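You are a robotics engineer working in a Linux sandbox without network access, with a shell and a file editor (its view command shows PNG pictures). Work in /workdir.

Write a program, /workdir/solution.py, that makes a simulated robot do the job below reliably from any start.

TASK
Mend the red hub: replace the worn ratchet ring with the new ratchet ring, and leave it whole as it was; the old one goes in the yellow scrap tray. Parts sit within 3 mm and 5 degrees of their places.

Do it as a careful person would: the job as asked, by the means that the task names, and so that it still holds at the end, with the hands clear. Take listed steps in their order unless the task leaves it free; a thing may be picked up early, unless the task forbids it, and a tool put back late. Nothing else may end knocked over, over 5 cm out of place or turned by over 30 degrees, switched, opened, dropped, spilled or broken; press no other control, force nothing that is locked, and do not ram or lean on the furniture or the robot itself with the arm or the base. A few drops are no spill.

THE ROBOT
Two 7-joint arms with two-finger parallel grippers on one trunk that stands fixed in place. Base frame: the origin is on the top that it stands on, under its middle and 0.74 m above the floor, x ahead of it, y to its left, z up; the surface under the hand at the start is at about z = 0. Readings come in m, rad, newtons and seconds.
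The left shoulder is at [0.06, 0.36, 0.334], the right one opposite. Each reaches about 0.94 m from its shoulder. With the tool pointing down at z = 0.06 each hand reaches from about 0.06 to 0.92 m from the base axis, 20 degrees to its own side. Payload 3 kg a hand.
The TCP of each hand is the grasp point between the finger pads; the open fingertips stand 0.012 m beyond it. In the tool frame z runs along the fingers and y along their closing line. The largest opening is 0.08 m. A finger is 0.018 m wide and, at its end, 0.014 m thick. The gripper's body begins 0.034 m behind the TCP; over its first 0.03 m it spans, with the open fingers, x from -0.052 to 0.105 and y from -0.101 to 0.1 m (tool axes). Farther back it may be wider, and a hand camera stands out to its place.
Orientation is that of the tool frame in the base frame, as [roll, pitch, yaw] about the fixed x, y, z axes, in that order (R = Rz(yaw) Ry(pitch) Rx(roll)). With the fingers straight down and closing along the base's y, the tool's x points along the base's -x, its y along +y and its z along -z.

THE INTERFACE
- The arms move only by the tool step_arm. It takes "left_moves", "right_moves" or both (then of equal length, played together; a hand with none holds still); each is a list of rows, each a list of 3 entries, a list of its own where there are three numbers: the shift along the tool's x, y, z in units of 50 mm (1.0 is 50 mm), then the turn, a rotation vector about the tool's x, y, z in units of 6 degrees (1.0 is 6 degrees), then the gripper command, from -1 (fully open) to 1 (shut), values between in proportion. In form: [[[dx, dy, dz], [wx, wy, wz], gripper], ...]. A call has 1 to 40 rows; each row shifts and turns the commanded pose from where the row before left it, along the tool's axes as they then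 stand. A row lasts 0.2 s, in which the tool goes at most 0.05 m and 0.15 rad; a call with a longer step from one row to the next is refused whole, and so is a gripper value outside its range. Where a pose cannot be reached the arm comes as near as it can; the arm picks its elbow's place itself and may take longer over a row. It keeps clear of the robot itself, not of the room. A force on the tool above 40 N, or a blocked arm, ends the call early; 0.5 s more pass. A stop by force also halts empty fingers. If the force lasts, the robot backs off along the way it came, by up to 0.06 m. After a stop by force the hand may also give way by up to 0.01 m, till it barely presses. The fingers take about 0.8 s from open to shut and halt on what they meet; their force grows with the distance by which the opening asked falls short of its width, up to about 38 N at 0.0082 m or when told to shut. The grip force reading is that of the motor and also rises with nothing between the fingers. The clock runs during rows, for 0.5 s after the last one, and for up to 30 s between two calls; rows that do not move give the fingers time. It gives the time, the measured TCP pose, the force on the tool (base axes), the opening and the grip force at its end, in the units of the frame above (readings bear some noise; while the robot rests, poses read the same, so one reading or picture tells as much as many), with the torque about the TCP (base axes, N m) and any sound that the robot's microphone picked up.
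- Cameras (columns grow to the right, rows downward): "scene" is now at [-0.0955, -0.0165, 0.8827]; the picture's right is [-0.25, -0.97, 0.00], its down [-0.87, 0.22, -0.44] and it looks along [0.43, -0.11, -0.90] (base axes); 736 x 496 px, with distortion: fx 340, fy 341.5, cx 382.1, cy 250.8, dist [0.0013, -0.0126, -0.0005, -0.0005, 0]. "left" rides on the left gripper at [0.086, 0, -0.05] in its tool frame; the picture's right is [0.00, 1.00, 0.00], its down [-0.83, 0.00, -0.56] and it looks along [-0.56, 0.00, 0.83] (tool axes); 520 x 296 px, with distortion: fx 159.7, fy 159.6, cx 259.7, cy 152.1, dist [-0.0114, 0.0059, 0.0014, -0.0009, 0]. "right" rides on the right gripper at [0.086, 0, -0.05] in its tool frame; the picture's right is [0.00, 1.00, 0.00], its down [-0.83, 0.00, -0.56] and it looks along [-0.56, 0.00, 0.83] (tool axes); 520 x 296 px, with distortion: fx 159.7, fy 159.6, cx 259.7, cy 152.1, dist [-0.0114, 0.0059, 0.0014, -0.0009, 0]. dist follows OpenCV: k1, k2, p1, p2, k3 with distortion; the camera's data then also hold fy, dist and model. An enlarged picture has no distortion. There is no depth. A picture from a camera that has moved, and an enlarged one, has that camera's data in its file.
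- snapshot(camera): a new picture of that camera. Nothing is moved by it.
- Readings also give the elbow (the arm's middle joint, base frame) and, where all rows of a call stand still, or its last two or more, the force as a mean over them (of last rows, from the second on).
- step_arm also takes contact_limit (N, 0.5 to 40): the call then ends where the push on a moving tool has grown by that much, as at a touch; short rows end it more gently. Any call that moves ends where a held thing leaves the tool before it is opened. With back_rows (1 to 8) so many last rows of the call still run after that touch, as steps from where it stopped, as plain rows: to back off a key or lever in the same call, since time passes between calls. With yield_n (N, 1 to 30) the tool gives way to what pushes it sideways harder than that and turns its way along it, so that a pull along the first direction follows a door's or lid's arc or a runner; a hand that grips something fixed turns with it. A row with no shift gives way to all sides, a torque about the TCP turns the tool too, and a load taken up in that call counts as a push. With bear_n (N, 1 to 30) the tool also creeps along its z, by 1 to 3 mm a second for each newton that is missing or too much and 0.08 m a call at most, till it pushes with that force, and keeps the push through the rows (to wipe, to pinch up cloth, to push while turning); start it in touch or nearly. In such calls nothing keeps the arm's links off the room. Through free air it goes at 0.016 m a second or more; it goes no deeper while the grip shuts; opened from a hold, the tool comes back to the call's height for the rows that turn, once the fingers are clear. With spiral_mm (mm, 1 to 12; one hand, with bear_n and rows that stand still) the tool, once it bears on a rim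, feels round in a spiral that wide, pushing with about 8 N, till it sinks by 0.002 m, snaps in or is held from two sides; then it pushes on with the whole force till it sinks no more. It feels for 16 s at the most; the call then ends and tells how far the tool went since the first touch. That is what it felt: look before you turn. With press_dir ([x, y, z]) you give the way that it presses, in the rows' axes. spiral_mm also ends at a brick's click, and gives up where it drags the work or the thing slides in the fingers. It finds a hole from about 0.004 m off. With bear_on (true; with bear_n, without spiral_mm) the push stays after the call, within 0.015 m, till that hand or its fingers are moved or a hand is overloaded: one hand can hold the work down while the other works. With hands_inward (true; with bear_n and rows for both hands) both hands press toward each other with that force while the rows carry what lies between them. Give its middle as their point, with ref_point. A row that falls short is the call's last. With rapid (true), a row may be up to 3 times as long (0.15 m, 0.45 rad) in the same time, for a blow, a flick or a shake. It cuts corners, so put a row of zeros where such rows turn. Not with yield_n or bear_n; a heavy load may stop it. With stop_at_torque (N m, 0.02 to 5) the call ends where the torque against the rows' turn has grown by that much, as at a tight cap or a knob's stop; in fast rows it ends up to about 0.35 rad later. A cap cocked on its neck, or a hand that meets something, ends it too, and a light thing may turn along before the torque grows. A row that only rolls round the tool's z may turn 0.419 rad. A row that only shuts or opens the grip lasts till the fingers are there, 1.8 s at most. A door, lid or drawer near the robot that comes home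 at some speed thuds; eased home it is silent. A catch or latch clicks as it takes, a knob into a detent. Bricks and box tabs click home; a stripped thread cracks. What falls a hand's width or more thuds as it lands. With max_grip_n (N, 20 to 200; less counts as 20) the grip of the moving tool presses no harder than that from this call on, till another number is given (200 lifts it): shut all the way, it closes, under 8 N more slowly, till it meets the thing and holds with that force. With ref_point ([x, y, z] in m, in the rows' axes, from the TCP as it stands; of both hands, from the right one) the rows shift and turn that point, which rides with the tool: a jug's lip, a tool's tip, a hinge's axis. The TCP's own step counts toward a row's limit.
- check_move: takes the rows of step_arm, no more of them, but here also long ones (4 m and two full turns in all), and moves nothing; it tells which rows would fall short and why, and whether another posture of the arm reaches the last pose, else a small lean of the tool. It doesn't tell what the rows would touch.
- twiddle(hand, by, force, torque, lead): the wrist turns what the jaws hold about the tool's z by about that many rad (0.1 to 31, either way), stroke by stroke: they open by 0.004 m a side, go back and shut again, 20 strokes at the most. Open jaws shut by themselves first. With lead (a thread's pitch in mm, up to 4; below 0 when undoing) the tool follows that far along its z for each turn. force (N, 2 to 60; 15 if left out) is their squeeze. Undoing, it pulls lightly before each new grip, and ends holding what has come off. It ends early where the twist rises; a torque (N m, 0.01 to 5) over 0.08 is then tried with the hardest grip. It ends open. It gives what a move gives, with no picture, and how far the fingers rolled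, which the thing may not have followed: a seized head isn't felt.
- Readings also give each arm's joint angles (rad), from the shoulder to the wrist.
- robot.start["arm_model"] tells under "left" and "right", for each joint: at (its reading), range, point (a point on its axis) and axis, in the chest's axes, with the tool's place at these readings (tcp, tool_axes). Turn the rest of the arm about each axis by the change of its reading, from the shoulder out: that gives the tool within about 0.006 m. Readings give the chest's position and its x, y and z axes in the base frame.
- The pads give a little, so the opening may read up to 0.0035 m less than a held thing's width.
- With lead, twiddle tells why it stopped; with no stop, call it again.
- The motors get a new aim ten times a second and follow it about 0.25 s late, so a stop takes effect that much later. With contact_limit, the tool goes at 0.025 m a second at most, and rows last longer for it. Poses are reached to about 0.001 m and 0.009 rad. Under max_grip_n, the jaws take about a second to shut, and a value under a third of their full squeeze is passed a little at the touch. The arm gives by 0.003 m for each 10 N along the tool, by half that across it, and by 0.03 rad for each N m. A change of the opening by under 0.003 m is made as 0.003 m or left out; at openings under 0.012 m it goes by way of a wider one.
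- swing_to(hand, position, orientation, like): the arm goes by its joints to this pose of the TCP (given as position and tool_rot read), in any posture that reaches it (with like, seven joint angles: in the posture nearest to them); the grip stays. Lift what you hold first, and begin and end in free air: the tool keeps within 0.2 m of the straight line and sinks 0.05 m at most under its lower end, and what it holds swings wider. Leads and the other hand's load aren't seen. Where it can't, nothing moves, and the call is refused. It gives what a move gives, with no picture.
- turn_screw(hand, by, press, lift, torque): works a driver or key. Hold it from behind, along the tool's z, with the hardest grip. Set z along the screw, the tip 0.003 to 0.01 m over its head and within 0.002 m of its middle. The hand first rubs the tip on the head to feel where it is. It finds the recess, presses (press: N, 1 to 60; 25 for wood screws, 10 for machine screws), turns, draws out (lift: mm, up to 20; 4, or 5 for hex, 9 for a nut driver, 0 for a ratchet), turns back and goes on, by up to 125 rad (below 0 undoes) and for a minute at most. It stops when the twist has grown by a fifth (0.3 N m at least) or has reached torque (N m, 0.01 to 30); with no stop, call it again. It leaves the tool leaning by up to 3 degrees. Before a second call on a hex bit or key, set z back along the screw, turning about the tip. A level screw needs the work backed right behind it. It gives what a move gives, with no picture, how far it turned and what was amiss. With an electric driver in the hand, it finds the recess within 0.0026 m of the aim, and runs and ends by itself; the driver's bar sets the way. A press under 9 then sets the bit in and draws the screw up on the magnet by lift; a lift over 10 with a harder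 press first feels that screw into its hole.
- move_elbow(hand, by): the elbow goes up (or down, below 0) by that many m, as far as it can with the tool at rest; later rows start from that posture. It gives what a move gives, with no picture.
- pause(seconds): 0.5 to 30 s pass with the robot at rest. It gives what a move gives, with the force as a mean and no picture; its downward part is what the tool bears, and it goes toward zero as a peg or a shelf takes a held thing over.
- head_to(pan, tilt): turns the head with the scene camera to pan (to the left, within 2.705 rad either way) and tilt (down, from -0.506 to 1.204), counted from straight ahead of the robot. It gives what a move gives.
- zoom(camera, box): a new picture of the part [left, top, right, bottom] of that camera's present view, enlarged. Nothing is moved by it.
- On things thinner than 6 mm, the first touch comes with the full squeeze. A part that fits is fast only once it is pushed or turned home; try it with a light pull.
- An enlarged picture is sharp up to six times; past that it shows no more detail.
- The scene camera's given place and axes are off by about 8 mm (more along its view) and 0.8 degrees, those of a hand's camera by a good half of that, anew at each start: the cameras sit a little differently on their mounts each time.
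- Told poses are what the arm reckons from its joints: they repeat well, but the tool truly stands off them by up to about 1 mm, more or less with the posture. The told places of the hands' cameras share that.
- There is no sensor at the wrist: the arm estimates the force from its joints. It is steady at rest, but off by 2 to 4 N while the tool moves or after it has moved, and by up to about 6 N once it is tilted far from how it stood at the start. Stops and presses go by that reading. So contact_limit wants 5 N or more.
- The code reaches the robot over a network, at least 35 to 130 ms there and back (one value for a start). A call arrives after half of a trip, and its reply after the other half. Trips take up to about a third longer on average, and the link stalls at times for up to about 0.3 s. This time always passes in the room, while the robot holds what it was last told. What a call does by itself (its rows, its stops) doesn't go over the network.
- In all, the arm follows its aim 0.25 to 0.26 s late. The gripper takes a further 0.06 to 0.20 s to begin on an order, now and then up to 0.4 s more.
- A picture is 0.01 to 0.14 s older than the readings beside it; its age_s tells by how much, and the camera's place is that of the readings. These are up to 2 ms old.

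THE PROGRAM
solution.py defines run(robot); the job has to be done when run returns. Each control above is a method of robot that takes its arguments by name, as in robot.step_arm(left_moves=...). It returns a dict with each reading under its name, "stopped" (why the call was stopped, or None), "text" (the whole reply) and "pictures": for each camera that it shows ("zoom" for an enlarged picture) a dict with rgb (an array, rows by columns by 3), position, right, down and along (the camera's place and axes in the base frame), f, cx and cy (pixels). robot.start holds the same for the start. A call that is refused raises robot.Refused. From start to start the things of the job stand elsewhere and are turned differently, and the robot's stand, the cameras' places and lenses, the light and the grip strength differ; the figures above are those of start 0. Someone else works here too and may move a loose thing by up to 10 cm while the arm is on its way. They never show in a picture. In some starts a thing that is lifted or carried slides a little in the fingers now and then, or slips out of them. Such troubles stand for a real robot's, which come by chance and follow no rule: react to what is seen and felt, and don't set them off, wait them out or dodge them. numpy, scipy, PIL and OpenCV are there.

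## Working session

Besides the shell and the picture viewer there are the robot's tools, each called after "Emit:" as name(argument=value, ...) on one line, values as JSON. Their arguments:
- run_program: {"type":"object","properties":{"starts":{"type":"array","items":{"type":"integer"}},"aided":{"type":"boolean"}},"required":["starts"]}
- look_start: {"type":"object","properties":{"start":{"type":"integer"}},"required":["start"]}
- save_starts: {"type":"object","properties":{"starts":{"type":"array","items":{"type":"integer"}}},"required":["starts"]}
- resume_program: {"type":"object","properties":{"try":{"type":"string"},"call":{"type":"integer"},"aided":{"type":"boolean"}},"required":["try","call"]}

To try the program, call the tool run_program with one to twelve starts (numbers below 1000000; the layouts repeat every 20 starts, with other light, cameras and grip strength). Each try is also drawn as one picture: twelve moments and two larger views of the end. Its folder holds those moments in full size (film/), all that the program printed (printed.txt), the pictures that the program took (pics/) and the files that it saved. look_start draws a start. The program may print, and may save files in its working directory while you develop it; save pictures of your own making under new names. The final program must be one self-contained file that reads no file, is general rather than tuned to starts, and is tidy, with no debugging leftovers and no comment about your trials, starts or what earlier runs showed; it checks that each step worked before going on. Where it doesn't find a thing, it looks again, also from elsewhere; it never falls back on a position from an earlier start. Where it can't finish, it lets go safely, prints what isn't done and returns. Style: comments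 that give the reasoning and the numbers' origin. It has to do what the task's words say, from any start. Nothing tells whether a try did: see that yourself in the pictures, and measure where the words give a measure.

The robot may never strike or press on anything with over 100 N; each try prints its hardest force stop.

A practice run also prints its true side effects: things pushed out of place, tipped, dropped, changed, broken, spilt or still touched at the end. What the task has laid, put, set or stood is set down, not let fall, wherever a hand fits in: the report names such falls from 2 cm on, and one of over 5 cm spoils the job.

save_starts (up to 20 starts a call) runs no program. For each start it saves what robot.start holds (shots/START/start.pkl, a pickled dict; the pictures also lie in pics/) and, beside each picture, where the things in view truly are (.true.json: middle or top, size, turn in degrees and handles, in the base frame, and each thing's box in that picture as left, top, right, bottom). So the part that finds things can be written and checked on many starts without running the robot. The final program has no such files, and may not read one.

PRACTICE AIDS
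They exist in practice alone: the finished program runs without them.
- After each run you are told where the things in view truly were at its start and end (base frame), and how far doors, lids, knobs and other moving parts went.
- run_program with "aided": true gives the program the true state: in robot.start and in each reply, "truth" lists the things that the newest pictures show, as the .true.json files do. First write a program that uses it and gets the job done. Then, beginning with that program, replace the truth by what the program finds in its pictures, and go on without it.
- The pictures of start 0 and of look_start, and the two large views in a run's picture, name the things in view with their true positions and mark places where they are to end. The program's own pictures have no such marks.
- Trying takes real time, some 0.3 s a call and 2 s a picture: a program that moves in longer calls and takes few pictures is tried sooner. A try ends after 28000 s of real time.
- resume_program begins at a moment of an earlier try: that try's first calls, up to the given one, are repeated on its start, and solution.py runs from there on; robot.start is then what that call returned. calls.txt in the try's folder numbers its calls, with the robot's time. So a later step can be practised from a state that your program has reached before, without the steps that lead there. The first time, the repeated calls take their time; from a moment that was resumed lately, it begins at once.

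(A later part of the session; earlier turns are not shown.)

```bash
cd /workdir && cat src/d_parts.py src/e_arm.py
```

```text
# ---------------------------------------------------------------- the things
# Sizes in mm, measured in close-ups. The hub's heights count from the bench,
# a part's from its own underside.

HUB = Shape([(0, 105), (29, 105), (29, 108), (21.2, 108), (21.2, 117), (20, 118),
             (15.2, 118), (15.2, 119), (9.5, 119), (9.5, 131.5), (7.5, 134.5),
             (7.5, 168), (6.1, 170), (0, 170)])
RING = Shape([(10.3, -0.3), (14.8, 0.5), (15, 8.6), (9.9, 8.8)])
SPRING = Shape([(11.8, -0.3), (12.6, 0.5), (12.6, 6.3), (11.3, 6.6)])
BODY = Shape([(16, 0), (19.9, -0.5), (19.9, 3.3), (16.8, 3.1), (17.5, 38.4), (15.6, 40.5),
              (13.4, 40), (9.2, 40), (7.8, 39.5), (7.8, 17), (16, 17)])
CAP = Shape([(7.8, 0), (11.1, 0), (11.1, 11), (9.5, 12), (9.6, 16), (5.9, 16), (5.9, 10), (7.8, 10)])

AXLE_TOP = HUB.high
LOOSE = 1.6 * MM                        # until it is pressed home, the cap stands this much higher
PLATE_TOP = 8 * MM                      # of the blue plate under the hub's clamp
TRAY_FLOOR, TRAY_RIM = 4 * MM, 30 * MM


class Part:
    """One loose part of the hub, and what is known of its whereabouts."""

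    def __init__(self, name, shape, colour, width, height, wall, seat, hold, topples, least):
        self.name, self.shape, self.colour = name, shape, colour
        self.width, self.height = width * MM, height * MM
        self.wall = np.array(wall) * MM     # between these heights it has that width
        self.seat = seat * MM           # height of its underside on the hub
        self.hold = hold * MM           # height of the TCP over its underside in a grip
        self.topples = topples * DEG    # leaning less than this, it falls back on its foot
        self.least = least              # on the axle, other edges agree with it less than this
        self.middle = shift(z=self.height / 2)
        self.pose = None                # None while nobody knows where it is
        self.near = None                # where it was last seen or held
        self.where = "hub"              # "hub" (seated), "axle", "bench", "tray" or "hand"
        self.in_hand = None             # its pose in the tool's frame
        self.gripped = 0.0              # the opening with which it was taken
        self.tilt = 0.0                 # the hand's tilt for setting it down from this grip
        self.square = True              # it was gripped standing, so it can be held plumb
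        self.searches = 0
        self.relayed = False            # it was left on the bench for the other arm

    def corners(self):
        """Points round its outer edges, in its own frame."""
        section = self.shape.sections[0]
        outer = section[section[:, 0] > 0.8 * self.shape.radius]
        outer[:, 1] = np.interp(outer[:, 1], [self.shape.low, self.shape.high], [0, self.height])
        return np.vstack([ring_of(radius + 0.4 * MM, z) for radius, z in outer])

    def rested(self, pose, level):
        """The same pose, raised or lowered till the part touches this level."""
        return shift(z=level - carry(pose, self.corners())[:, 2].min()) @ pose


def on_axle(part):
    return part.where in ("hub", "axle")


def make_parts():
    """The fingertips stand 12 mm beyond the TCP. The holds keep them 1.3 to 3 mm
    over whatever a part rests on, and above the body's wide foot. A part topples
    at atan(radius of its foot / height of its middle)."""
    return (Part("end cap", CAP, "silver", 22, 16, (0, 10), 160, 15, 52, 0.56),
            Part("freehub body", BODY, "black", 35, 40, (16, 34), 120, 24, 42, 0.5),
            Part("spring", SPRING, "silver", 26, 7, (0, 7), 129, 13.3, 72, 0.56),
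            Part("worn ring", RING, "brown", 30, 9, (0, 9), 120, 14.5, 72, 0.38),
            Part("new ring", RING, "gold", 30, 9, (0, 9), 120, 14.5, 72, 0.38))


def coloured(view, colour):
    """1 where the picture has this colour, judged against the grey of the bench."""
    red, green, blue = np.moveaxis((view.smooth ** 2 + 0.01) / view.grey, 2, 0)
    warm, cool = red / green, blue / green
    glare = view.smooth[..., 0] > 0.98      # there a yellow metal comes out pale
    return {
        "red": warm > 2.0,
        "blue": blue > 1.35 * red,
        "gold": (cool < 0.62) & (warm > 0.95) & (warm < 1.6) & (green > 0.2) | glare & (cool < 0.85),
        "brown": (warm > 1.2) & (warm < 2.2) & (cool < 1.0) & (cool > 0.55) & (green < 0.6),
        "black": np.maximum(red, green) < 0.27,
        "silver": (abs(warm - 1) < 0.2) & (abs(cool - 1) < 0.25) & (green > 0.2),
    }[colour].astype(np.float32)


def edges_seen(shape, pose, view, hub, step=1.5 * MM):
    """The edges of a shape at this pose that the view shows, the hub hiding some."""
    eye = view.camera[:3, 3]
    points, tangents = shape.edges(carry(inv(pose), eye), step)
    if hub is None or norm(pose[:2, 3] - hub[:2, 3]) > 0.03:
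        return points, tangents
    seen = ~HUB.hides(carry(inv(hub) @ pose, points), carry(inv(hub), eye))
    return points[seen], tangents[seen]


def seek(shape, views, guesses, moves, spread, hub=None, costs=None, blur=0.5 * MM, tries=1):
    """Try each guess at a shape's pose with each of the moves, refine the best
    few, and return the best pose with its agreement. spread holds how far that may
    shift along x, y, z and tip; costs what is taken off for each guess and move."""
    found = []
    for number, guess in enumerate(guesses):
        score = -costs[number] if costs is not None else 0
        for view in views:
            pose = inv(view.camera) @ guess
            edges = edges_seen(shape, guess, view, hub, max(1.5 * MM, 2.5 * blur))
            pixels = round(blur * view.focal / max(pose[2, 3], 0.05), 0)
            score = score + view.agreement(pose, *edges, moves @ view.camera[:3, :3], pixels) / len(views)
        found.append((score.max(), shift(*moves[score.argmax()]) @ guess))
    found.sort(key=lambda pair: -pair[0])
    return max((refined(shape, views, pose, spread, hub) for _, pose in found[:tries]),
               key=lambda pair: pair[1])


def refined(shape, views, pose, spread, hub):
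    middle = shift(z=(shape.low + shape.high) / 2)
    edges = [edges_seen(shape, pose, view, hub) for view in views]

    def moved(numbers):
        return shift(*numbers[:3]) @ pose @ middle @ turn(*numbers[3:]) @ inv(middle)

    def model(numbers):
        return [(view, inv(view.camera) @ moved(numbers), *e) for view, e in zip(views, edges)]

    numbers = fit(model, np.zeros(5), [*spread, spread[3]], reaches=(4, 3, 2, 2))
    return moved(numbers), np.mean([view.agreement(*rest) for view, *rest in model(numbers)])


def shows(part, pose, agreement, views, hub=None, least=0.3):
    """Whether this really is the part: its edges agree and it has its colour. Half of
    a shiny part may mirror its surroundings, so a third of it in colour will do."""
    shares = []
    for view in views:
        eye = view.camera[:3, 3]
        skin = carry(pose, part.shape.skin(carry(inv(pose), eye)))
        if hub is not None:
            skin = skin[~HUB.hides(carry(inv(hub), skin), carry(inv(hub), eye))]
        if len(skin):
            shares.append(sample(coloured(view, part.colour), view.project(skin)[None]).mean())
    dbg('   shows', part.name, agreement, np.mean(shares), pose[:3, 3], lean(pose) / DEG)  #D
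    return agreement > least and len(shares) > 0 and np.mean(shares) > 0.3


def right_way(part, pose, views):
    """The pose, turned over if need be. The new ring's outline is the same both ways
    up, but its underside has 18 teeth. They make its brightness ripple by over 5 %
    round the face, where the flat top stays under 1 %."""
    for view in views if part.name == "new ring" else []:
        eye = carry(inv(pose @ part.middle), view.camera[:3, 3])
        if abs(eye[2]) > 0.3 * norm(eye):
            face = carry(pose, ring_of(12.2 * MM, part.height * (eye[2] > 0), 144))
            light = np.log(sample(view.smooth[..., :2].mean(2), view.project(face)[None])[0] + 0.01)
            toothed = norm(np.fft.rfft(light)[16:21]) / 144 > 0.018
            dbg('   teeth', norm(np.fft.rfft(light)[16:21]) / 144, eye[2] / norm(eye))  #D
            if toothed == (eye[2] > 0):
                return pose @ part.middle @ turn(y=np.pi) @ inv(part.middle)
            break
    return pose


# ---------------------------------------------------------------- the arms

OPEN = 0.08         # the largest opening
TIPS = 12 * MM      # from the TCP to the fingertips
PALM = 34 * MM      # from the TCP back to the gripper's body
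HOVER = 45 * MM     # the last of the way down is made slowly, by feel
TOUCH = 6           # N; the force estimate wanders by up to 4 N while the tool moves


def box_points(xs, ys, zs, step=10):
    """Points on the faces of a box that is given in mm."""
    axes = [np.linspace(a, b, int(np.ceil((b - a) / step)) + 1) for a, b in (xs, ys, zs)]
    points = grid(*axes)
    return points[((points == points.min(0)) | (points == points.max(0))).any(1)] * MM


# The gripper in its tool frame: body, a stub, the camera on its bar, the last link.
HAND = np.vstack([box_points((-21, 21), (-102, 102), (-105, -34)),
                  box_points((-53, -21), (-16, 16), (-85, -46)),
                  box_points((21, 108), (-20, 20), (-90, -47)),
                  box_points((-30, 30), (-97, 97), (-152, -105), 15),
                  box_points((-45, 45), (-45, 45), (-200, -105), 15)])
FINGER = np.vstack([box_points((-9, 9), (0, 14), (-6, 12), 5),
                    box_points((-10, 10), (6, 21), (-20, -8), 7),
                    box_points((-11, 11), (12, 27), (-34, -22), 7)])
# The lower half of a unit ball, for the round housings of wrist and forearm.
BALL = np.vstack([ring_of(np.sin(a), -np.cos(a), 20) for a in np.radians([20, 45, 68, 90])])


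def finger_points(opening):
    finger = FINGER + [0, opening / 2, 0]
    return np.vstack([finger, finger * [1, -1, 1]])


def pad_edges(opening):
    """Three straight edges of each pad, as the hand's camera sees them (mm): its
    tip, its far back corner, and the line where black rubber meets grey finger."""
    points, tangents = [], []
    for a, b, count in (((9.26, 2, 9.44), (9.26, 9, 9.44), 12),
                        ((-9.26, 1.5, -5.06), (-9.26, 5, -5.06), 8),
                        ((9.26, 9.36, -3), (9.26, 9.36, 9), 16)):
        for side in ([1, 1, 1], [1, -1, 1]):
            line = (np.linspace(a, b, count) * MM + [0, opening / 2, 0]) * side
            points.append(line)
            tangents.append([(line[-1] - line[0]) / norm(line[-1] - line[0])] * count)
    return np.vstack(points), np.vstack(tangents)


def camera_pose(picture):
    axes = np.transpose([picture[name] for name in ("right", "down", "along")])
    return frame(Rotation.from_matrix(axes).as_matrix(), picture["position"])


class Arm:
    """One arm with its gripper and its camera."""

    def __init__(self, robot, side, readings):
        self.robot, self.side, self.readings = robot, side, readings
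        self.heard = ""         # all sounds so far, in their order
        self.grip = -1.0
        model = robot.start["arm_model"][side]
        chest = frame(np.transpose(readings["chest axes"]), readings["chest position"])
        self.rest, self.limits = np.array(model["at"]), np.array(model["range"])
        self.pivots = carry(chest, model["point"])
        self.axes = np.array(model["axis"]) @ chest[:3, :3].T
        self.axes /= norm(self.axes, axis=1, keepdims=True)
        tool_axes = Rotation.from_matrix(np.transpose(model["tool_axes"])).as_matrix()
        self.rest_tool = chest @ frame(tool_axes, model["tcp"])
        self.shoulder = self.pivots[0]
        # High over the bench there is room to turn the hand. The arm parks over the open
        # floor behind, which turns its shoulder's bulge away from the work. On the way
        # there it is drawn in, for partitions stand at the bench's ends, 1 m to the side.
        self.home = np.array([0.33, self.shoulder[1] / 3, 0.42])
        self.aside, self.behind = (
            shift(*self.shoulder[:2]) @ turn(z=angle * np.sign(self.shoulder[1])) @ hand_down((reach, 0, 0.48))
            for angle, reach in ((1.5, 0.42), (2.6, 0.54)))
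        self.parked = False

        picture = robot.start["pictures"][side]
        self.lens = picture["f"], np.array([picture["cx"], picture["cy"]])
        self.size = np.array(picture["rgb"].shape[1::-1], float)
        self.told_mount = self.mount = inv(self.tool) @ camera_pose(picture)
        self.pad_views = []
        self.grey = None

    def reading(self, name):
        return np.array(self.readings[f"{self.side}_{name}"])

    @property
    def tool(self):
        axes = Rotation.from_euler("xyz", self.reading("tool_rot")).as_matrix()
        return frame(axes, self.reading("position"))

    @property
    def opening(self):
        return float(self.reading("opening"))

    # The arm's own model. The postures are chosen here, so that it is known
    # beforehand where wrist and forearm will be.

    def forward(self, joints):
        """The tool's pose, and each joint's pivot and axis."""
        pose, pivots, axes = np.eye(4), [], []
        for pivot, axis, angle in zip(self.pivots, self.axes, joints - self.rest):
            pivots.append(carry(pose, pivot))
            axes.append(pose[:3, :3] @ axis)
            pose = pose @ turn(*axis * angle)
            pose[:3, 3] = pivots[-1] - pose[:3, :3] @ pivot
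        return pose @ self.rest_tool, np.array(pivots), np.array(axes)

    def solve(self, tool):
        """Joint angles for this pose with the elbow straight up (third joint at 0),
        or None if there are none well inside the limits."""
        joints = np.array([0, 0, 0, 2.0, 0, np.pi - 2.0, 0])       # bent, fingers down
        ahead = tool[:3, 3] - 0.2 * tool[:3, 2] - self.shoulder    # about the wrist
        joints[0] = np.arctan2(ahead[1], ahead[0]) * self.axes[0, 2]
        pose, _, axes = self.forward(joints)
        twist = np.arctan2(pose[:3, 1] @ tool[:3, 0], pose[:3, 0] @ tool[:3, 0])
        joints[6] = twist * np.sign(axes[6] @ pose[:3, 2])
        free = [0, 1, 3, 4, 5, 6]
        for _ in range(25):
            pose, pivots, axes = self.forward(joints)
            error = np.r_[tool[:3, 3] - pose[:3, 3], 0.3 * pose[:3, :3] @ rotvec(inv(pose) @ tool)]
            if norm(error) < MM:
                middle = self.limits[6].mean()
                joints[6] = (joints[6] - middle + np.pi) % (2 * np.pi) - np.pi + middle
                inside = abs(joints - self.limits.mean(1)) < np.ptp(self.limits, axis=1) / 2 - 0.1
                # Nearly stretched, the arm cannot follow a line. With a straight and
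                # rolled wrist it can only by throwing its elbow out to one side.
                nimble = joints[3] > 0.85 and (joints[5] > 0.35 or abs(joints[4]) < 0.4)
                return joints if inside.all() and nimble else None
            slopes = np.c_[np.cross(axes, pose[:3, 3] - pivots), 0.3 * axes][free]
            step = np.linalg.solve(slopes @ slopes.T + 1e-4 * np.eye(6), slopes @ error)
            joints[free] += step * min(1, 0.5 / abs(step).max())
        return None

    def can_sink(self, tool, top):
        """Whether the arm can come straight down to this pose from the height top."""
        return all(self.solve(shift(z=z) @ tool) is not None
                   for z in np.arange(HOVER, max(top - tool[2, 3], HOVER + MM), 0.06))

    def link_points(self, joints):
        """The undersides of wrist and forearm, which are 60 mm in radius."""
        tool, pivots, _ = self.forward(joints)
        elbow, wrist, last = pivots[3], pivots[5], carry(tool, [0, 0, -0.207])
        centres = [wrist + (elbow - wrist) * s for s in (0, 0.15, 0.3, 0.5)] + [(wrist + last) / 2]
        return np.vstack([centre + 0.06 * BALL for centre in centres])

    # Moving.

    def took(self, reply):
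        self.readings.update(reply)
        self.heard += "".join(x for x in reply["text"].split("\n") if x.startswith("heard"))
        stopped = reply["stopped"] or ""
        if "left the tool" in stopped:
            raise Trouble("the part slipped out of the fingers")
        return stopped

    def step(self, rows, **options):
        for first in range(0, len(rows), 40):
            moves = {f"{self.side}_moves": rows[first:first + 40]}
            stopped = self.took(self.robot.step_arm(**moves, **options))
            if stopped:
                return stopped
        return ""

    def rows(self, goal, pace, start=None):
        """The rows for the straight way to goal, at most pace (m) and 0.1 rad each."""
        start = self.tool if start is None else start
        distance, angle = gap(start, goal)
        count = max(1, int(np.ceil(max(distance / pace, angle / 0.1))))
        poses = [between(start, goal, k / count) for k in range(count + 1)]
        steps = [inv(a) @ b for a, b in zip(poses, poses[1:])]
        return [[(s[:3, 3] / 0.05).tolist(), (rotvec(s) / (6 * DEG)).tolist(), self.grip]
                for s in steps]

    def can_make(self, rows):
        reply = self.robot.check_move(**{f"{self.side}_moves": rows[:40]})
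        return "would fall short: row" not in reply["text"]

    def can_go(self, goal):
        return self.can_make(self.rows(goal, 20 * MM))

    def rise(self, height, pace=5 * MM, **options):
        """Straight up (or down) by this much; returns why it stopped early, if it did."""
        return self.step(self.rows(shift(z=height) @ self.tool, pace), **options)

    def lower(self, goal):
        """Over goal, then down to it or to a touch; returns the way that is left.

        Friction leaves the arm up to 1 mm off its aim, and about equally far while it
        keeps going one way. So it is aimed anew twice on the way down. At 10 mm a
        second it stops within 3 mm, or some 10 N, of even a rigid touch."""
        over = shift(z=self.tool[2, 3] - goal[2, 3]) @ goal
        if gap(self.tool, over)[0] > MM:
            self.step(self.rows(over, 3 * MM))
        for short in (12 * MM, 4 * MM, 0):
            if self.tool[2, 3] - goal[2, 3] > 1.5 * short:
                if self.step(self.rows(shift(z=short) @ goal, 2 * MM), contact_limit=TOUCH):
                    break
        return self.tool[2, 3] - goal[2, 3]

    def swing(self, joints):
        """Go to this posture by the joints. Near the other arm the robot finds no such
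        way; there the tool is led along the same path in rows. False if that fails too."""
        tool, start = self.forward(joints)[0], self.reading("joint angles")
        angles = Rotation.from_matrix(tool[:3, :3]).as_euler("xyz")
        try:
            stopped = self.took(self.robot.swing_to(hand=self.side, position=tool[:3, 3].tolist(),
                                                    orientation=angles.tolist(), like=joints.tolist()))
        except self.robot.Refused:
            poses = [self.tool] + [self.forward(j)[0] for j in np.linspace(start, joints, 5)[1:]]
            rows = [row for a, b in zip(poses, poses[1:]) for row in self.rows(b, 20 * MM, a)]
            if not self.can_make(rows):
                return False
            stopped = self.step(rows)
        if stopped:
            raise Stuck(f"the {self.side} arm has met something on its way")
        return gap(self.tool, tool)[0] < 10 * MM

    def open_to(self, opening):
        self.grip = float(np.clip(1 - 2 * opening / OPEN, -1, 1))
        self.step([[[0, 0, 0], [0, 0, 0], self.grip]])

    # Looking.

    def zoom(self, middle, times):
        """The part of the camera's view round this pixel, so many times enlarged."""
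        size = self.size / np.clip(times, 1, 6)
        corner = np.clip(middle - size / 2, 0, self.size - size)
        reply = self.robot.zoom(camera=self.side, box=np.r_[corner, corner + size].tolist())
        view = View(reply["pictures"]["zoom"], self.tool @ self.mount, self.tool)
        view.grey = self.grey
        return view

    def look_at(self, points, margin):
        """A picture that holds these points, and this much room round them."""
        local = carry(inv(self.tool @ self.mount), points)
        focal, middle = self.lens
        pixels = middle + focal * local[:, :2] / np.maximum(local[:, 2:], 0.03)
        size = np.ptp(pixels, axis=0) + 2 * margin * focal / max(local[:, 2].mean(), 0.03)
        return self.zoom((pixels.min(0) + pixels.max(0)) / 2, (self.size / size).min())

    def tiles(self):
        """Four pictures that cover the part of the view that the fingers leave free."""
        return [self.zoom(self.size * at, 2.6) for at in itertools.product((0.32, 0.68), (0.19, 0.55))]

    def pad_model(self, mount):
        return [(view, inv(mount), *edges) for view, edges in self.pad_views]

    def find_mount(self):
        """Find where the camera truly sits, from its view of the pads at two
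        openings. It is told only to some 5 mm across its view and 15 mm along it."""
        self.pad_views = []
        for opening in (0.03, OPEN):
            self.open_to(opening)
            edges = pad_edges(self.opening)
            self.pad_views.append((self.look_at(carry(self.tool, edges[0]), 20 * MM), edges))
        moves = grid(span(14 * MM, 0.7 * MM), span(14 * MM, 0.7 * MM), span(27 * MM, 1.5 * MM))
        score = sum(view.agreement(*rest, moves, blur=1.5)
                    for view, *rest in self.pad_model(self.told_mount))
        six = fit(lambda x: self.pad_model(self.told_mount @ nudge(x)),
                  np.r_[-moves[score.argmax()], 0, 0, 0], MOUNT_SPREAD, prior=np.zeros(6))
        self.mount = self.told_mount @ nudge(six)
        return min(view.agreement(*rest)[0] for view, *rest in self.pad_model(self.mount)) > 0.7


MOUNT_SPREAD = [4 * MM, 4 * MM, 8 * MM, 0.4 * DEG, 0.4 * DEG, 0.4 * DEG]
```

```bash
cd /workdir && cat src/f_bench.py src/g_grips.py
```

```text
# ---------------------------------------------------------------- the bench
# The cameras give no depth, but wherever a picture shows bare bench, the whole
# line of sight to it is free. Pictures from several sides thus carve out a map
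# of the greatest height that anything can have at each place.

CELL = 4 * MM
CORNER = np.array([-0.1, -0.8])
CELLS = (225, 400)
LEVELS = np.array([2, 6, 10, 15, 21, 27, 33, 40, 50, 65, 80, 100, 120, 140, 160,
                   180, 200, 230, 260, 290, 330]) * MM
PLACES = (CORNER + grid(*map(np.arange, CELLS)) * CELL).reshape(*CELLS, 2)


def cell_of(points):
    cells = np.rint((np.asarray(points)[..., :2] - CORNER) / CELL).astype(int)
    return tuple(np.moveaxis(np.clip(cells, 0, np.array(CELLS) - 1), -1, 0))


def away_from(place):
    return norm(PLACES - place[:2], axis=2)


def disc(radius):
    return cv2.getStructuringElement(cv2.MORPH_ELLIPSE, (2 * int(round(radius)) + 1,) * 2)


def laid_out(view, image, z):
    """An image of this view, laid onto the map's cells at the height z."""
    lens = np.array([[view.focal, 0, view.middle[0]], [0, view.focal, view.middle[1]], [0, 0, 1]])
    cells = [[0, CELL, CORNER[0]], [CELL, 0, CORNER[1]], [0, 0, z], [0, 0, 1]]
    return cv2.warpPerspective(image.astype(np.float32), lens @ inv(view.camera)[:3] @ cells,
                               CELLS[::-1], flags=cv2.INTER_LINEAR | cv2.WARP_INVERSE_MAP)


def mean_of(views, images, z, fewest=1):
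    """The mean of the images over those views that show each cell, or over the fewest."""
    count = sum(laid_out(view, np.ones(view.rgb.shape[:2]), z) for view in views)
    return sum(laid_out(*pair, z) for pair in zip(views, images)) / np.maximum(count, fewest)


def blobs(image, radius):
    """How much more a map has within this radius of each cell than just outside it."""
    inner = np.pad(disc(radius / CELL), 4)
    outer = disc(radius / CELL + 4) - np.pad(disc(radius / CELL + 1), 3)
    return cv2.filter2D(image, -1, inner / inner.sum() - outer / outer.sum())


def changed(view, before):
    """1 where a picture differs from an earlier one taken from about the same pose."""
    height, width = view.rgb.shape[:2]
    pixels = grid(np.arange(height), np.arange(width))[:, ::-1].reshape(height, width, 2)
    pixels = before.project(view.on_level(pixels, 0))
    # Pictures lag the readings, which shifts them by a few pixels; the exposure varies too.
    window = cv2.createHanningWindow((width, height), cv2.CV_32F)
    lag = cv2.phaseCorrelate(view.slope.copy(), sample(before.slope, pixels), window)[0]
    pixels += np.clip(lag, -5, 5)
    earlier = sample(before.smooth, pixels)
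    earlier *= np.median((view.smooth + 0.01) / (earlier + 0.01), axis=(0, 1))
    # Against the range of each pixel's neighbours, as edges never match exactly.
    high, low = cv2.dilate(earlier, disc(1)), cv2.erode(earlier, disc(1))
    over = np.maximum(view.smooth - high, low - view.smooth) - 0.5 * (high - low)
    return (over.max(2) / 0.04 - 0.5).clip(0, 1) * before.holds(pixels, 3)


def views_of(stations):
    return [view for views in stations.values() for view in views]


def peaks(image, apart, least):
    """The places of a map's highest values, best first and this far apart."""
    image = image.copy()
    while image.max() > least:
        place = PLACES[np.unravel_index(image.argmax(), CELLS)]
        image[away_from(place) < apart] = 0
        yield place


def plain(view, lenience=1):
    """Where a picture has no edges. Shadows are soft and do not count."""
    slope = cv2.GaussianBlur(view.slope, (0, 0), 1.0)
    return slope < lenience * (2.2 * view.grain + 0.003)


def bench_grey(views):
    """The commonest colour of plain surfaces in views from above is the bench's."""
    colours = np.vstack([view.smooth[plain(view)] ** 2 + 0.01 for view in views])
    counts, bins = np.histogram(colours[:, 1], np.arange(0.1, 1, 0.04))
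    return np.median(colours[abs(colours[:, 1] - bins[counts.argmax()] - 0.02) < 0.04], axis=0)


def bare(view, known=None):
    """Where a picture shows the bench itself: large plain patches of its grey, or
    (given the cells known to be bare) plain patches that mostly lie on those."""
    tint = (view.smooth ** 2 + 0.01) / view.grey
    light = tint.mean(2)
    grey = (abs(tint / light[..., None] - 1).max(2) < 0.1) & (light > 0.15) & (light < 1.3)
    # Opened, so that no patch leaks into a grey thing through a gap in its outline.
    patches = cv2.morphologyEx((plain(view) & grey).astype(np.uint8), cv2.MORPH_OPEN, disc(2))
    count, labels, stats, _ = cv2.connectedComponentsWithStats(patches, connectivity=4)
    good = np.zeros(count, bool)
    for label in np.flatnonzero(stats[1:, cv2.CC_STAT_AREA] > 0.015 * labels.size) + 1:
        inside = labels == label
        if known is None:
            good[label] = 0.7 < np.median(light[inside]) < 1.15
        else:
            good[label] = known[cell_of(view.on_level(np.argwhere(inside)[::20, ::-1], 0))].mean() > 0.6
    return good[labels]


def stereo(stations):
    """For each level and cell, how well the fine detail round it matches between the
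    stations' pictures: up to 1 where a surface lies there, about 0 elsewhere."""
    def detail(view):
        fine, coarse = (cv2.GaussianBlur(view.smooth, (0, 0), blur) for blur in (1.2, 5))
        return np.dstack([fine - coarse, np.ones(fine.shape[:2])])

    def around(image):
        return cv2.GaussianBlur(image.astype(np.float32), (0, 0), 12 * MM / CELL)

    stations = [[(view, detail(view)) for view in views] for views in stations]
    matches = []
    for z in LEVELS:
        laid = np.array([sum(laid_out(*pair, z) for pair in station) for station in stations])
        seen = laid[..., 3:] > 0.99
        laid, count = laid[..., :3] / np.maximum(laid[..., 3:], 1) * seen, seen.sum((0, 3))
        own = (laid ** 2).sum((0, 3))
        shared = (laid.sum(0) ** 2).sum(2) - own
        matches.append(around(shared) / (around(own * (count - 1)) + 2e-4) * (count > 2))
    return np.array(matches)


class Tray:
    """The yellow tray: the pose of its middle on the bench, and its half sides."""

    def __init__(self, pose, half):
        self.pose, self.half = pose, half

    @classmethod
    def find(cls, views):
        """The largest yellow patch, if it fills a rectangle large enough for the job."""
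        yellow = mean_of(views, [coloured(view, "gold") for view in views], TRAY_RIM) > 0.55
        yellow = cv2.morphologyEx(yellow.astype(np.uint8), cv2.MORPH_OPEN, disc(5))
        outlines = cv2.findContours(yellow, cv2.RETR_EXTERNAL, cv2.CHAIN_APPROX_NONE)[0]
        if not outlines:
            return None
        outline = max(outlines, key=cv2.contourArea)
        middle, sides, angle = cv2.minAreaRect(outline[:, 0, ::-1].astype(np.float32))
        if min(sides) * CELL < 0.06 or cv2.contourArea(outline) < 0.7 * np.prod(sides):
            return None
        return cls(shift(*(CORNER + np.array(middle) * CELL)) @ turn(z=angle * DEG),
                   (np.array(sides) + 1) * CELL / 2)

    def depth(self, places):
        """How far inside the rim's outer edge these places lie."""
        local = (np.asarray(places)[..., :2] - self.pose[:2, 3]) @ self.pose[:2, :2]
        return (self.half - abs(local)).min(-1)


class Bench:
    def __init__(self, bases):
        self.free = np.zeros((len(LEVELS), *CELLS), bool)
        self.matched = np.full(CELLS, LEVELS[-1])       # heights by stereo, where it is clear
        self.bases = bases      # of the arms, whose shaded white can pass for the bench
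        self.hub = None         # pose of the hub's axis on the bench
        self.tray = None

    def carve(self, view, mask, above=0.0, cells=True):
        """The lines of sight through this mask are free down to the height above."""
        for free, z in zip(self.free, LEVELS):
            if above <= z < view.camera[2, 3] - 0.03:
                free |= (laid_out(view, mask, z) > 0.9) & cells

    def survey(self, stations):
        """Start the map afresh. The plate and the tray are of known height, so
        their colours tell of free space too (near them: leaflets have colours also)."""
        views = views_of(stations)
        self.free[:] = False
        self.tray = Tray.find(views)
        for view in views:
            self.carve(view, bare(view))
            self.carve(view, coloured(view, "blue"), PLATE_TOP, away_from(self.hub[:3, 3]) < 0.1)
            if self.tray:
                self.carve(view, coloured(view, "gold"), TRAY_RIM, self.tray.depth(PLACES) > -0.03)
        # Carving leaves a steep roof over flat things. Stereo shows their true tops;
        # the highest level that matches at all well counts, with 8 mm to spare.
        matches = stereo(stations.values()) * (LEVELS[:, None, None] <= self.heights() + 10 * MM)
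        best = matches.max(0)
        tops = (LEVELS[:, None, None] * (matches > 0.5 * best)).max(0)
        self.matched = np.where(best > 0.35, tops + 8 * MM, LEVELS[-1])

    def refine(self, view):
        """A close-up trims the outlines that the survey left too wide."""
        if view.camera[2, 2] < -np.cos(45 * DEG):
            self.carve(view, bare(view, self.free[0]))

    def forget(self, place, radius):
        """What stood here is a part, and parts are kept track of one by one."""
        self.free[:, away_from(place) < radius] = True

    def heights(self, parts=(), likely=False):
        """The greatest height that anything may have in each cell, or else the likely one."""
        # Things stand on the bench: what floats over two free levels is only unseen.
        clear = self.free[:-1] & self.free[1:]
        heights = np.where(clear.any(0), np.r_[0, LEVELS[1:]][clear.argmax(0)], LEVELS[-1])
        if likely:
            heights = np.minimum(heights, self.matched)
        # Any real thing leaves a patch; a line one cell wide is the rim of a shadow.
        heights = heights * binary_opening(heights > 0, np.ones((2, 2)))
        for base in self.bases:
            heights[away_from(base) < 0.09] = LEVELS[-1]
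        if self.tray:
            depth = self.tray.depth(PLACES)
            heights[depth > 0] = TRAY_RIM
            heights[depth > 8 * MM] = TRAY_FLOOR
        if self.hub is not None:
            # Over its flange the hub's own shape is known better than the carving shows it.
            out = away_from(self.hub[:3, 3])
            top = np.select([out < 12 * MM, out < 22 * MM], [0.177, 0.161], 0.12)
            heights = np.where(out < 0.032, top, heights)
            heights = np.where((out >= 0.032) & (out < 0.06), np.minimum(heights, 0.12), heights)
        for part in parts:
            corners = carry(part.pose, part.corners())
            outline = cv2.convexHull(np.transpose(cell_of(corners))[:, ::-1].astype(np.int32))
            covered = cv2.fillConvexPoly(np.zeros(CELLS, np.uint8), outline, 1) > 0
            heights[covered] = np.maximum(heights[covered], corners[:, 2].max())
        return heights.astype(np.float32)


class Room:
    """Tells whether the arm fits in. The fingers are placed to the millimetre and
    move slowly near things, so they get a smaller margin than hand and wrist."""

    def __init__(self, heights, finger_margin, margin):
        self.for_fingers = cv2.dilate(heights, disc(finger_margin / CELL)) - 0.5 * MM
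        self.for_hand = cv2.dilate(heights, disc(margin / CELL)) + margin / 2

    def overlap(self, fingers=np.zeros((0, 3)), hand=np.zeros((0, 3))):
        """How deep each of these points lies in things; 0 for those that are clear."""
        return np.r_[self.for_fingers[cell_of(fingers)] - fingers[:, 2],
                     self.for_hand[cell_of(hand)] - hand[:, 2]].clip(0)


def hub_likeness(views):
    """For each cell, how like the hub's axis it looks: a red flange that ends where
    it should, high over a blue plate. Flat drawings of it fail by their parallax."""
    def share(colour, radius, z):
        kernel = disc(radius / CELL) - np.pad(disc(radius / CELL - 1), 1)
        seen = mean_of(views, [coloured(view, colour) for view in views], z)
        return cv2.filter2D(seen, -1, kernel / kernel.sum())
    flange = share("red", 24 * MM, 0.108) - share("red", 40 * MM, 0.108)
    return np.sqrt(flange.clip(0) * share("blue", 40 * MM, PLATE_TOP).clip(0))


# ---------------------------------------------------------------- grips

SPINS = np.array(sorted(range(-165, 181, 15), key=abs)) * DEG      # the least turn first
TILTS = np.radians([0, 15, -15, 30, -28, 45])       # the last two are too much for the axle
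SLACK = 12 * MM         # the fingers open this much wider than a part
STANDING = 30 * DEG     # a part that leans less is gripped along its axis


def useful_grips(part, pose):
    """Families of grips from which the part can be stood up or put on the axle, the
    best first. A grip is a tool pose, and the hand's tilt for setting the part down."""
    if lean(pose) > STANDING:
        return [turning_grips(part, pose)]
    return [end_grips(part, pose), *(carrying_grips(part, pose, tilt) for tilt in TILTS[1:4]),
            end_grips(part, pose, 4 * MM) + end_grips(part, pose, -4 * MM)]


def spare_grips(part, pose):
    """Families of grips that only get the part out of a cramped place."""
    return [carrying_grips(part, pose, tilt) for tilt in TILTS[0 if lean(pose) > STANDING else 4:]]


def end_grips(part, pose, aside=0.0):
    """Grips along the part's axis, from above. The pads are 18 mm wide, so in a
    cramped place they may take it a little off their middle."""
    return [(pose @ hand_down((0, 0, part.hold), spin) @ shift(x=aside), 0.0) for spin in SPINS]


def turning_grips(part, pose):
    """Grips that take a fallen part across its axis, so that tilting the hand
    stands it up. Near the bench the hand can tilt from about -30 to 55 degrees,
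    so a part that is upside down is first laid on its side. Best first."""
    axis, fallen = pose[:3, 2], lean(pose)
    goal = 90 * DEG if fallen > 130 * DEG else 0.0
    # On its side a narrow ring stays up only if it is put down nearly square.
    allowed = 12 * DEG if goal else part.topples - 12 * DEG
    bearings = SPINS[::2] if fallen > 172 * DEG else [np.arctan2(axis[1], axis[0])]
    middle = (pose @ part.middle)[:3, 3]
    grips = []
    for bearing, way, tilt in itertools.product(bearings, (1, -1), np.arange(-33, 58, 3) * DEG):
        if way * tilt < -20 * DEG:
            continue
        tool = hand_down(middle, bearing + (way < 0) * np.pi, tilt)
        for short in np.arange(0, allowed, 3 * DEG):
            last = tilt - way * (fallen - goal - short)
            grip = place_pads(part, pose, tool, last) if -36 * DEG < last < 64 * DEG else None
            if grip is not None:
                grips.append((short + 0.1 * max(abs(tilt), abs(last)), grip, last))
                break
    return [grip[1:] for grip in sorted(grips, key=lambda grip: grip[0])]


def carrying_grips(part, pose, tilt):
    """Grips from all sides with the hand at this tilt, that keep the part as it lies."""
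    middle = (pose @ part.middle)[:3, 3]
    tools = [place_pads(part, pose, hand_down(middle, yaw, tilt), tilt) for yaw in SPINS]
    return sorted([(tool, tilt) for tool in tools if tool is not None],
                  key=lambda grip: round(abs(grip[0][:3, 1] @ pose[:3, 2]) * 4))


def breadth(part, pose):
    """Of the part at this pose in the tool's frame, along the fingers' closing line."""
    across = abs(pose[1, 2])
    return part.width * np.sqrt(1 - min(across, 1) ** 2) + part.height * across


def place_pads(part, pose, tool, last):
    """Slide this grip till the pads hold most of the part, while fingers and hand
    stay off the bench both now and at the last tilt. None if they can't."""
    in_hand, corners = inv(tool) @ pose, part.corners()
    slides = grid(span(16 * MM, MM), [0], span(20 * MM, MM))
    fits = np.ones(len(slides), bool)
    for up in (tool[2, :3], hand_down((0, 0, 0), 0, last)[2, :3]):
        ground = (carry(in_hand, corners) @ up).min()
        lowest = min((FINGER @ up).min() - 1 * MM, (HAND @ up).min() - 4.5 * MM)
        fits &= slides @ up + lowest > ground
    # The pads, less their rounded rim, on the part's axis where it is as wide as its grip.
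    wall = carry(in_hand, np.linspace(*part.wall, 30)[:, None] * [0, 0, 1]) - slides[:, None]
    held = ((abs(wall[..., 0]) < 8 * MM) & (abs(wall[..., 2] - 3 * MM) < 8 * MM)).mean(1)
    held = held * np.ptp(part.wall) * fits - 0.05 * norm(wall.mean(1) - [0, 0, 3 * MM], axis=1)
    return tool @ shift(*slides[held.argmax()]) if held.max() > 4 * MM else None


def resting_poses(part, place, tips):
    """The part on the bench at this place, tipped by these degrees toward all sides."""
    poses = []
    for tipped in np.radians(tips):
        if tipped < 100 * DEG or part.shape not in (RING, SPRING):     # these look the same both ways
            count = max(1, round(np.sin(tipped) * 18 * (1 + (len(tips) == 1))))
            poses += [part.rested(shift(*place) @ turn(z=bearing) @ turn(y=tipped) @ inv(part.middle), 0)
                      for bearing in np.arange(count) * 2 * np.pi / count]
    return poses


def levelled(pose):
    """The same pose with its z axis straight up."""
    return shift(*pose[:3, 3]) @ turn(z=np.arctan2(pose[1, 0], pose[0, 0]))
```

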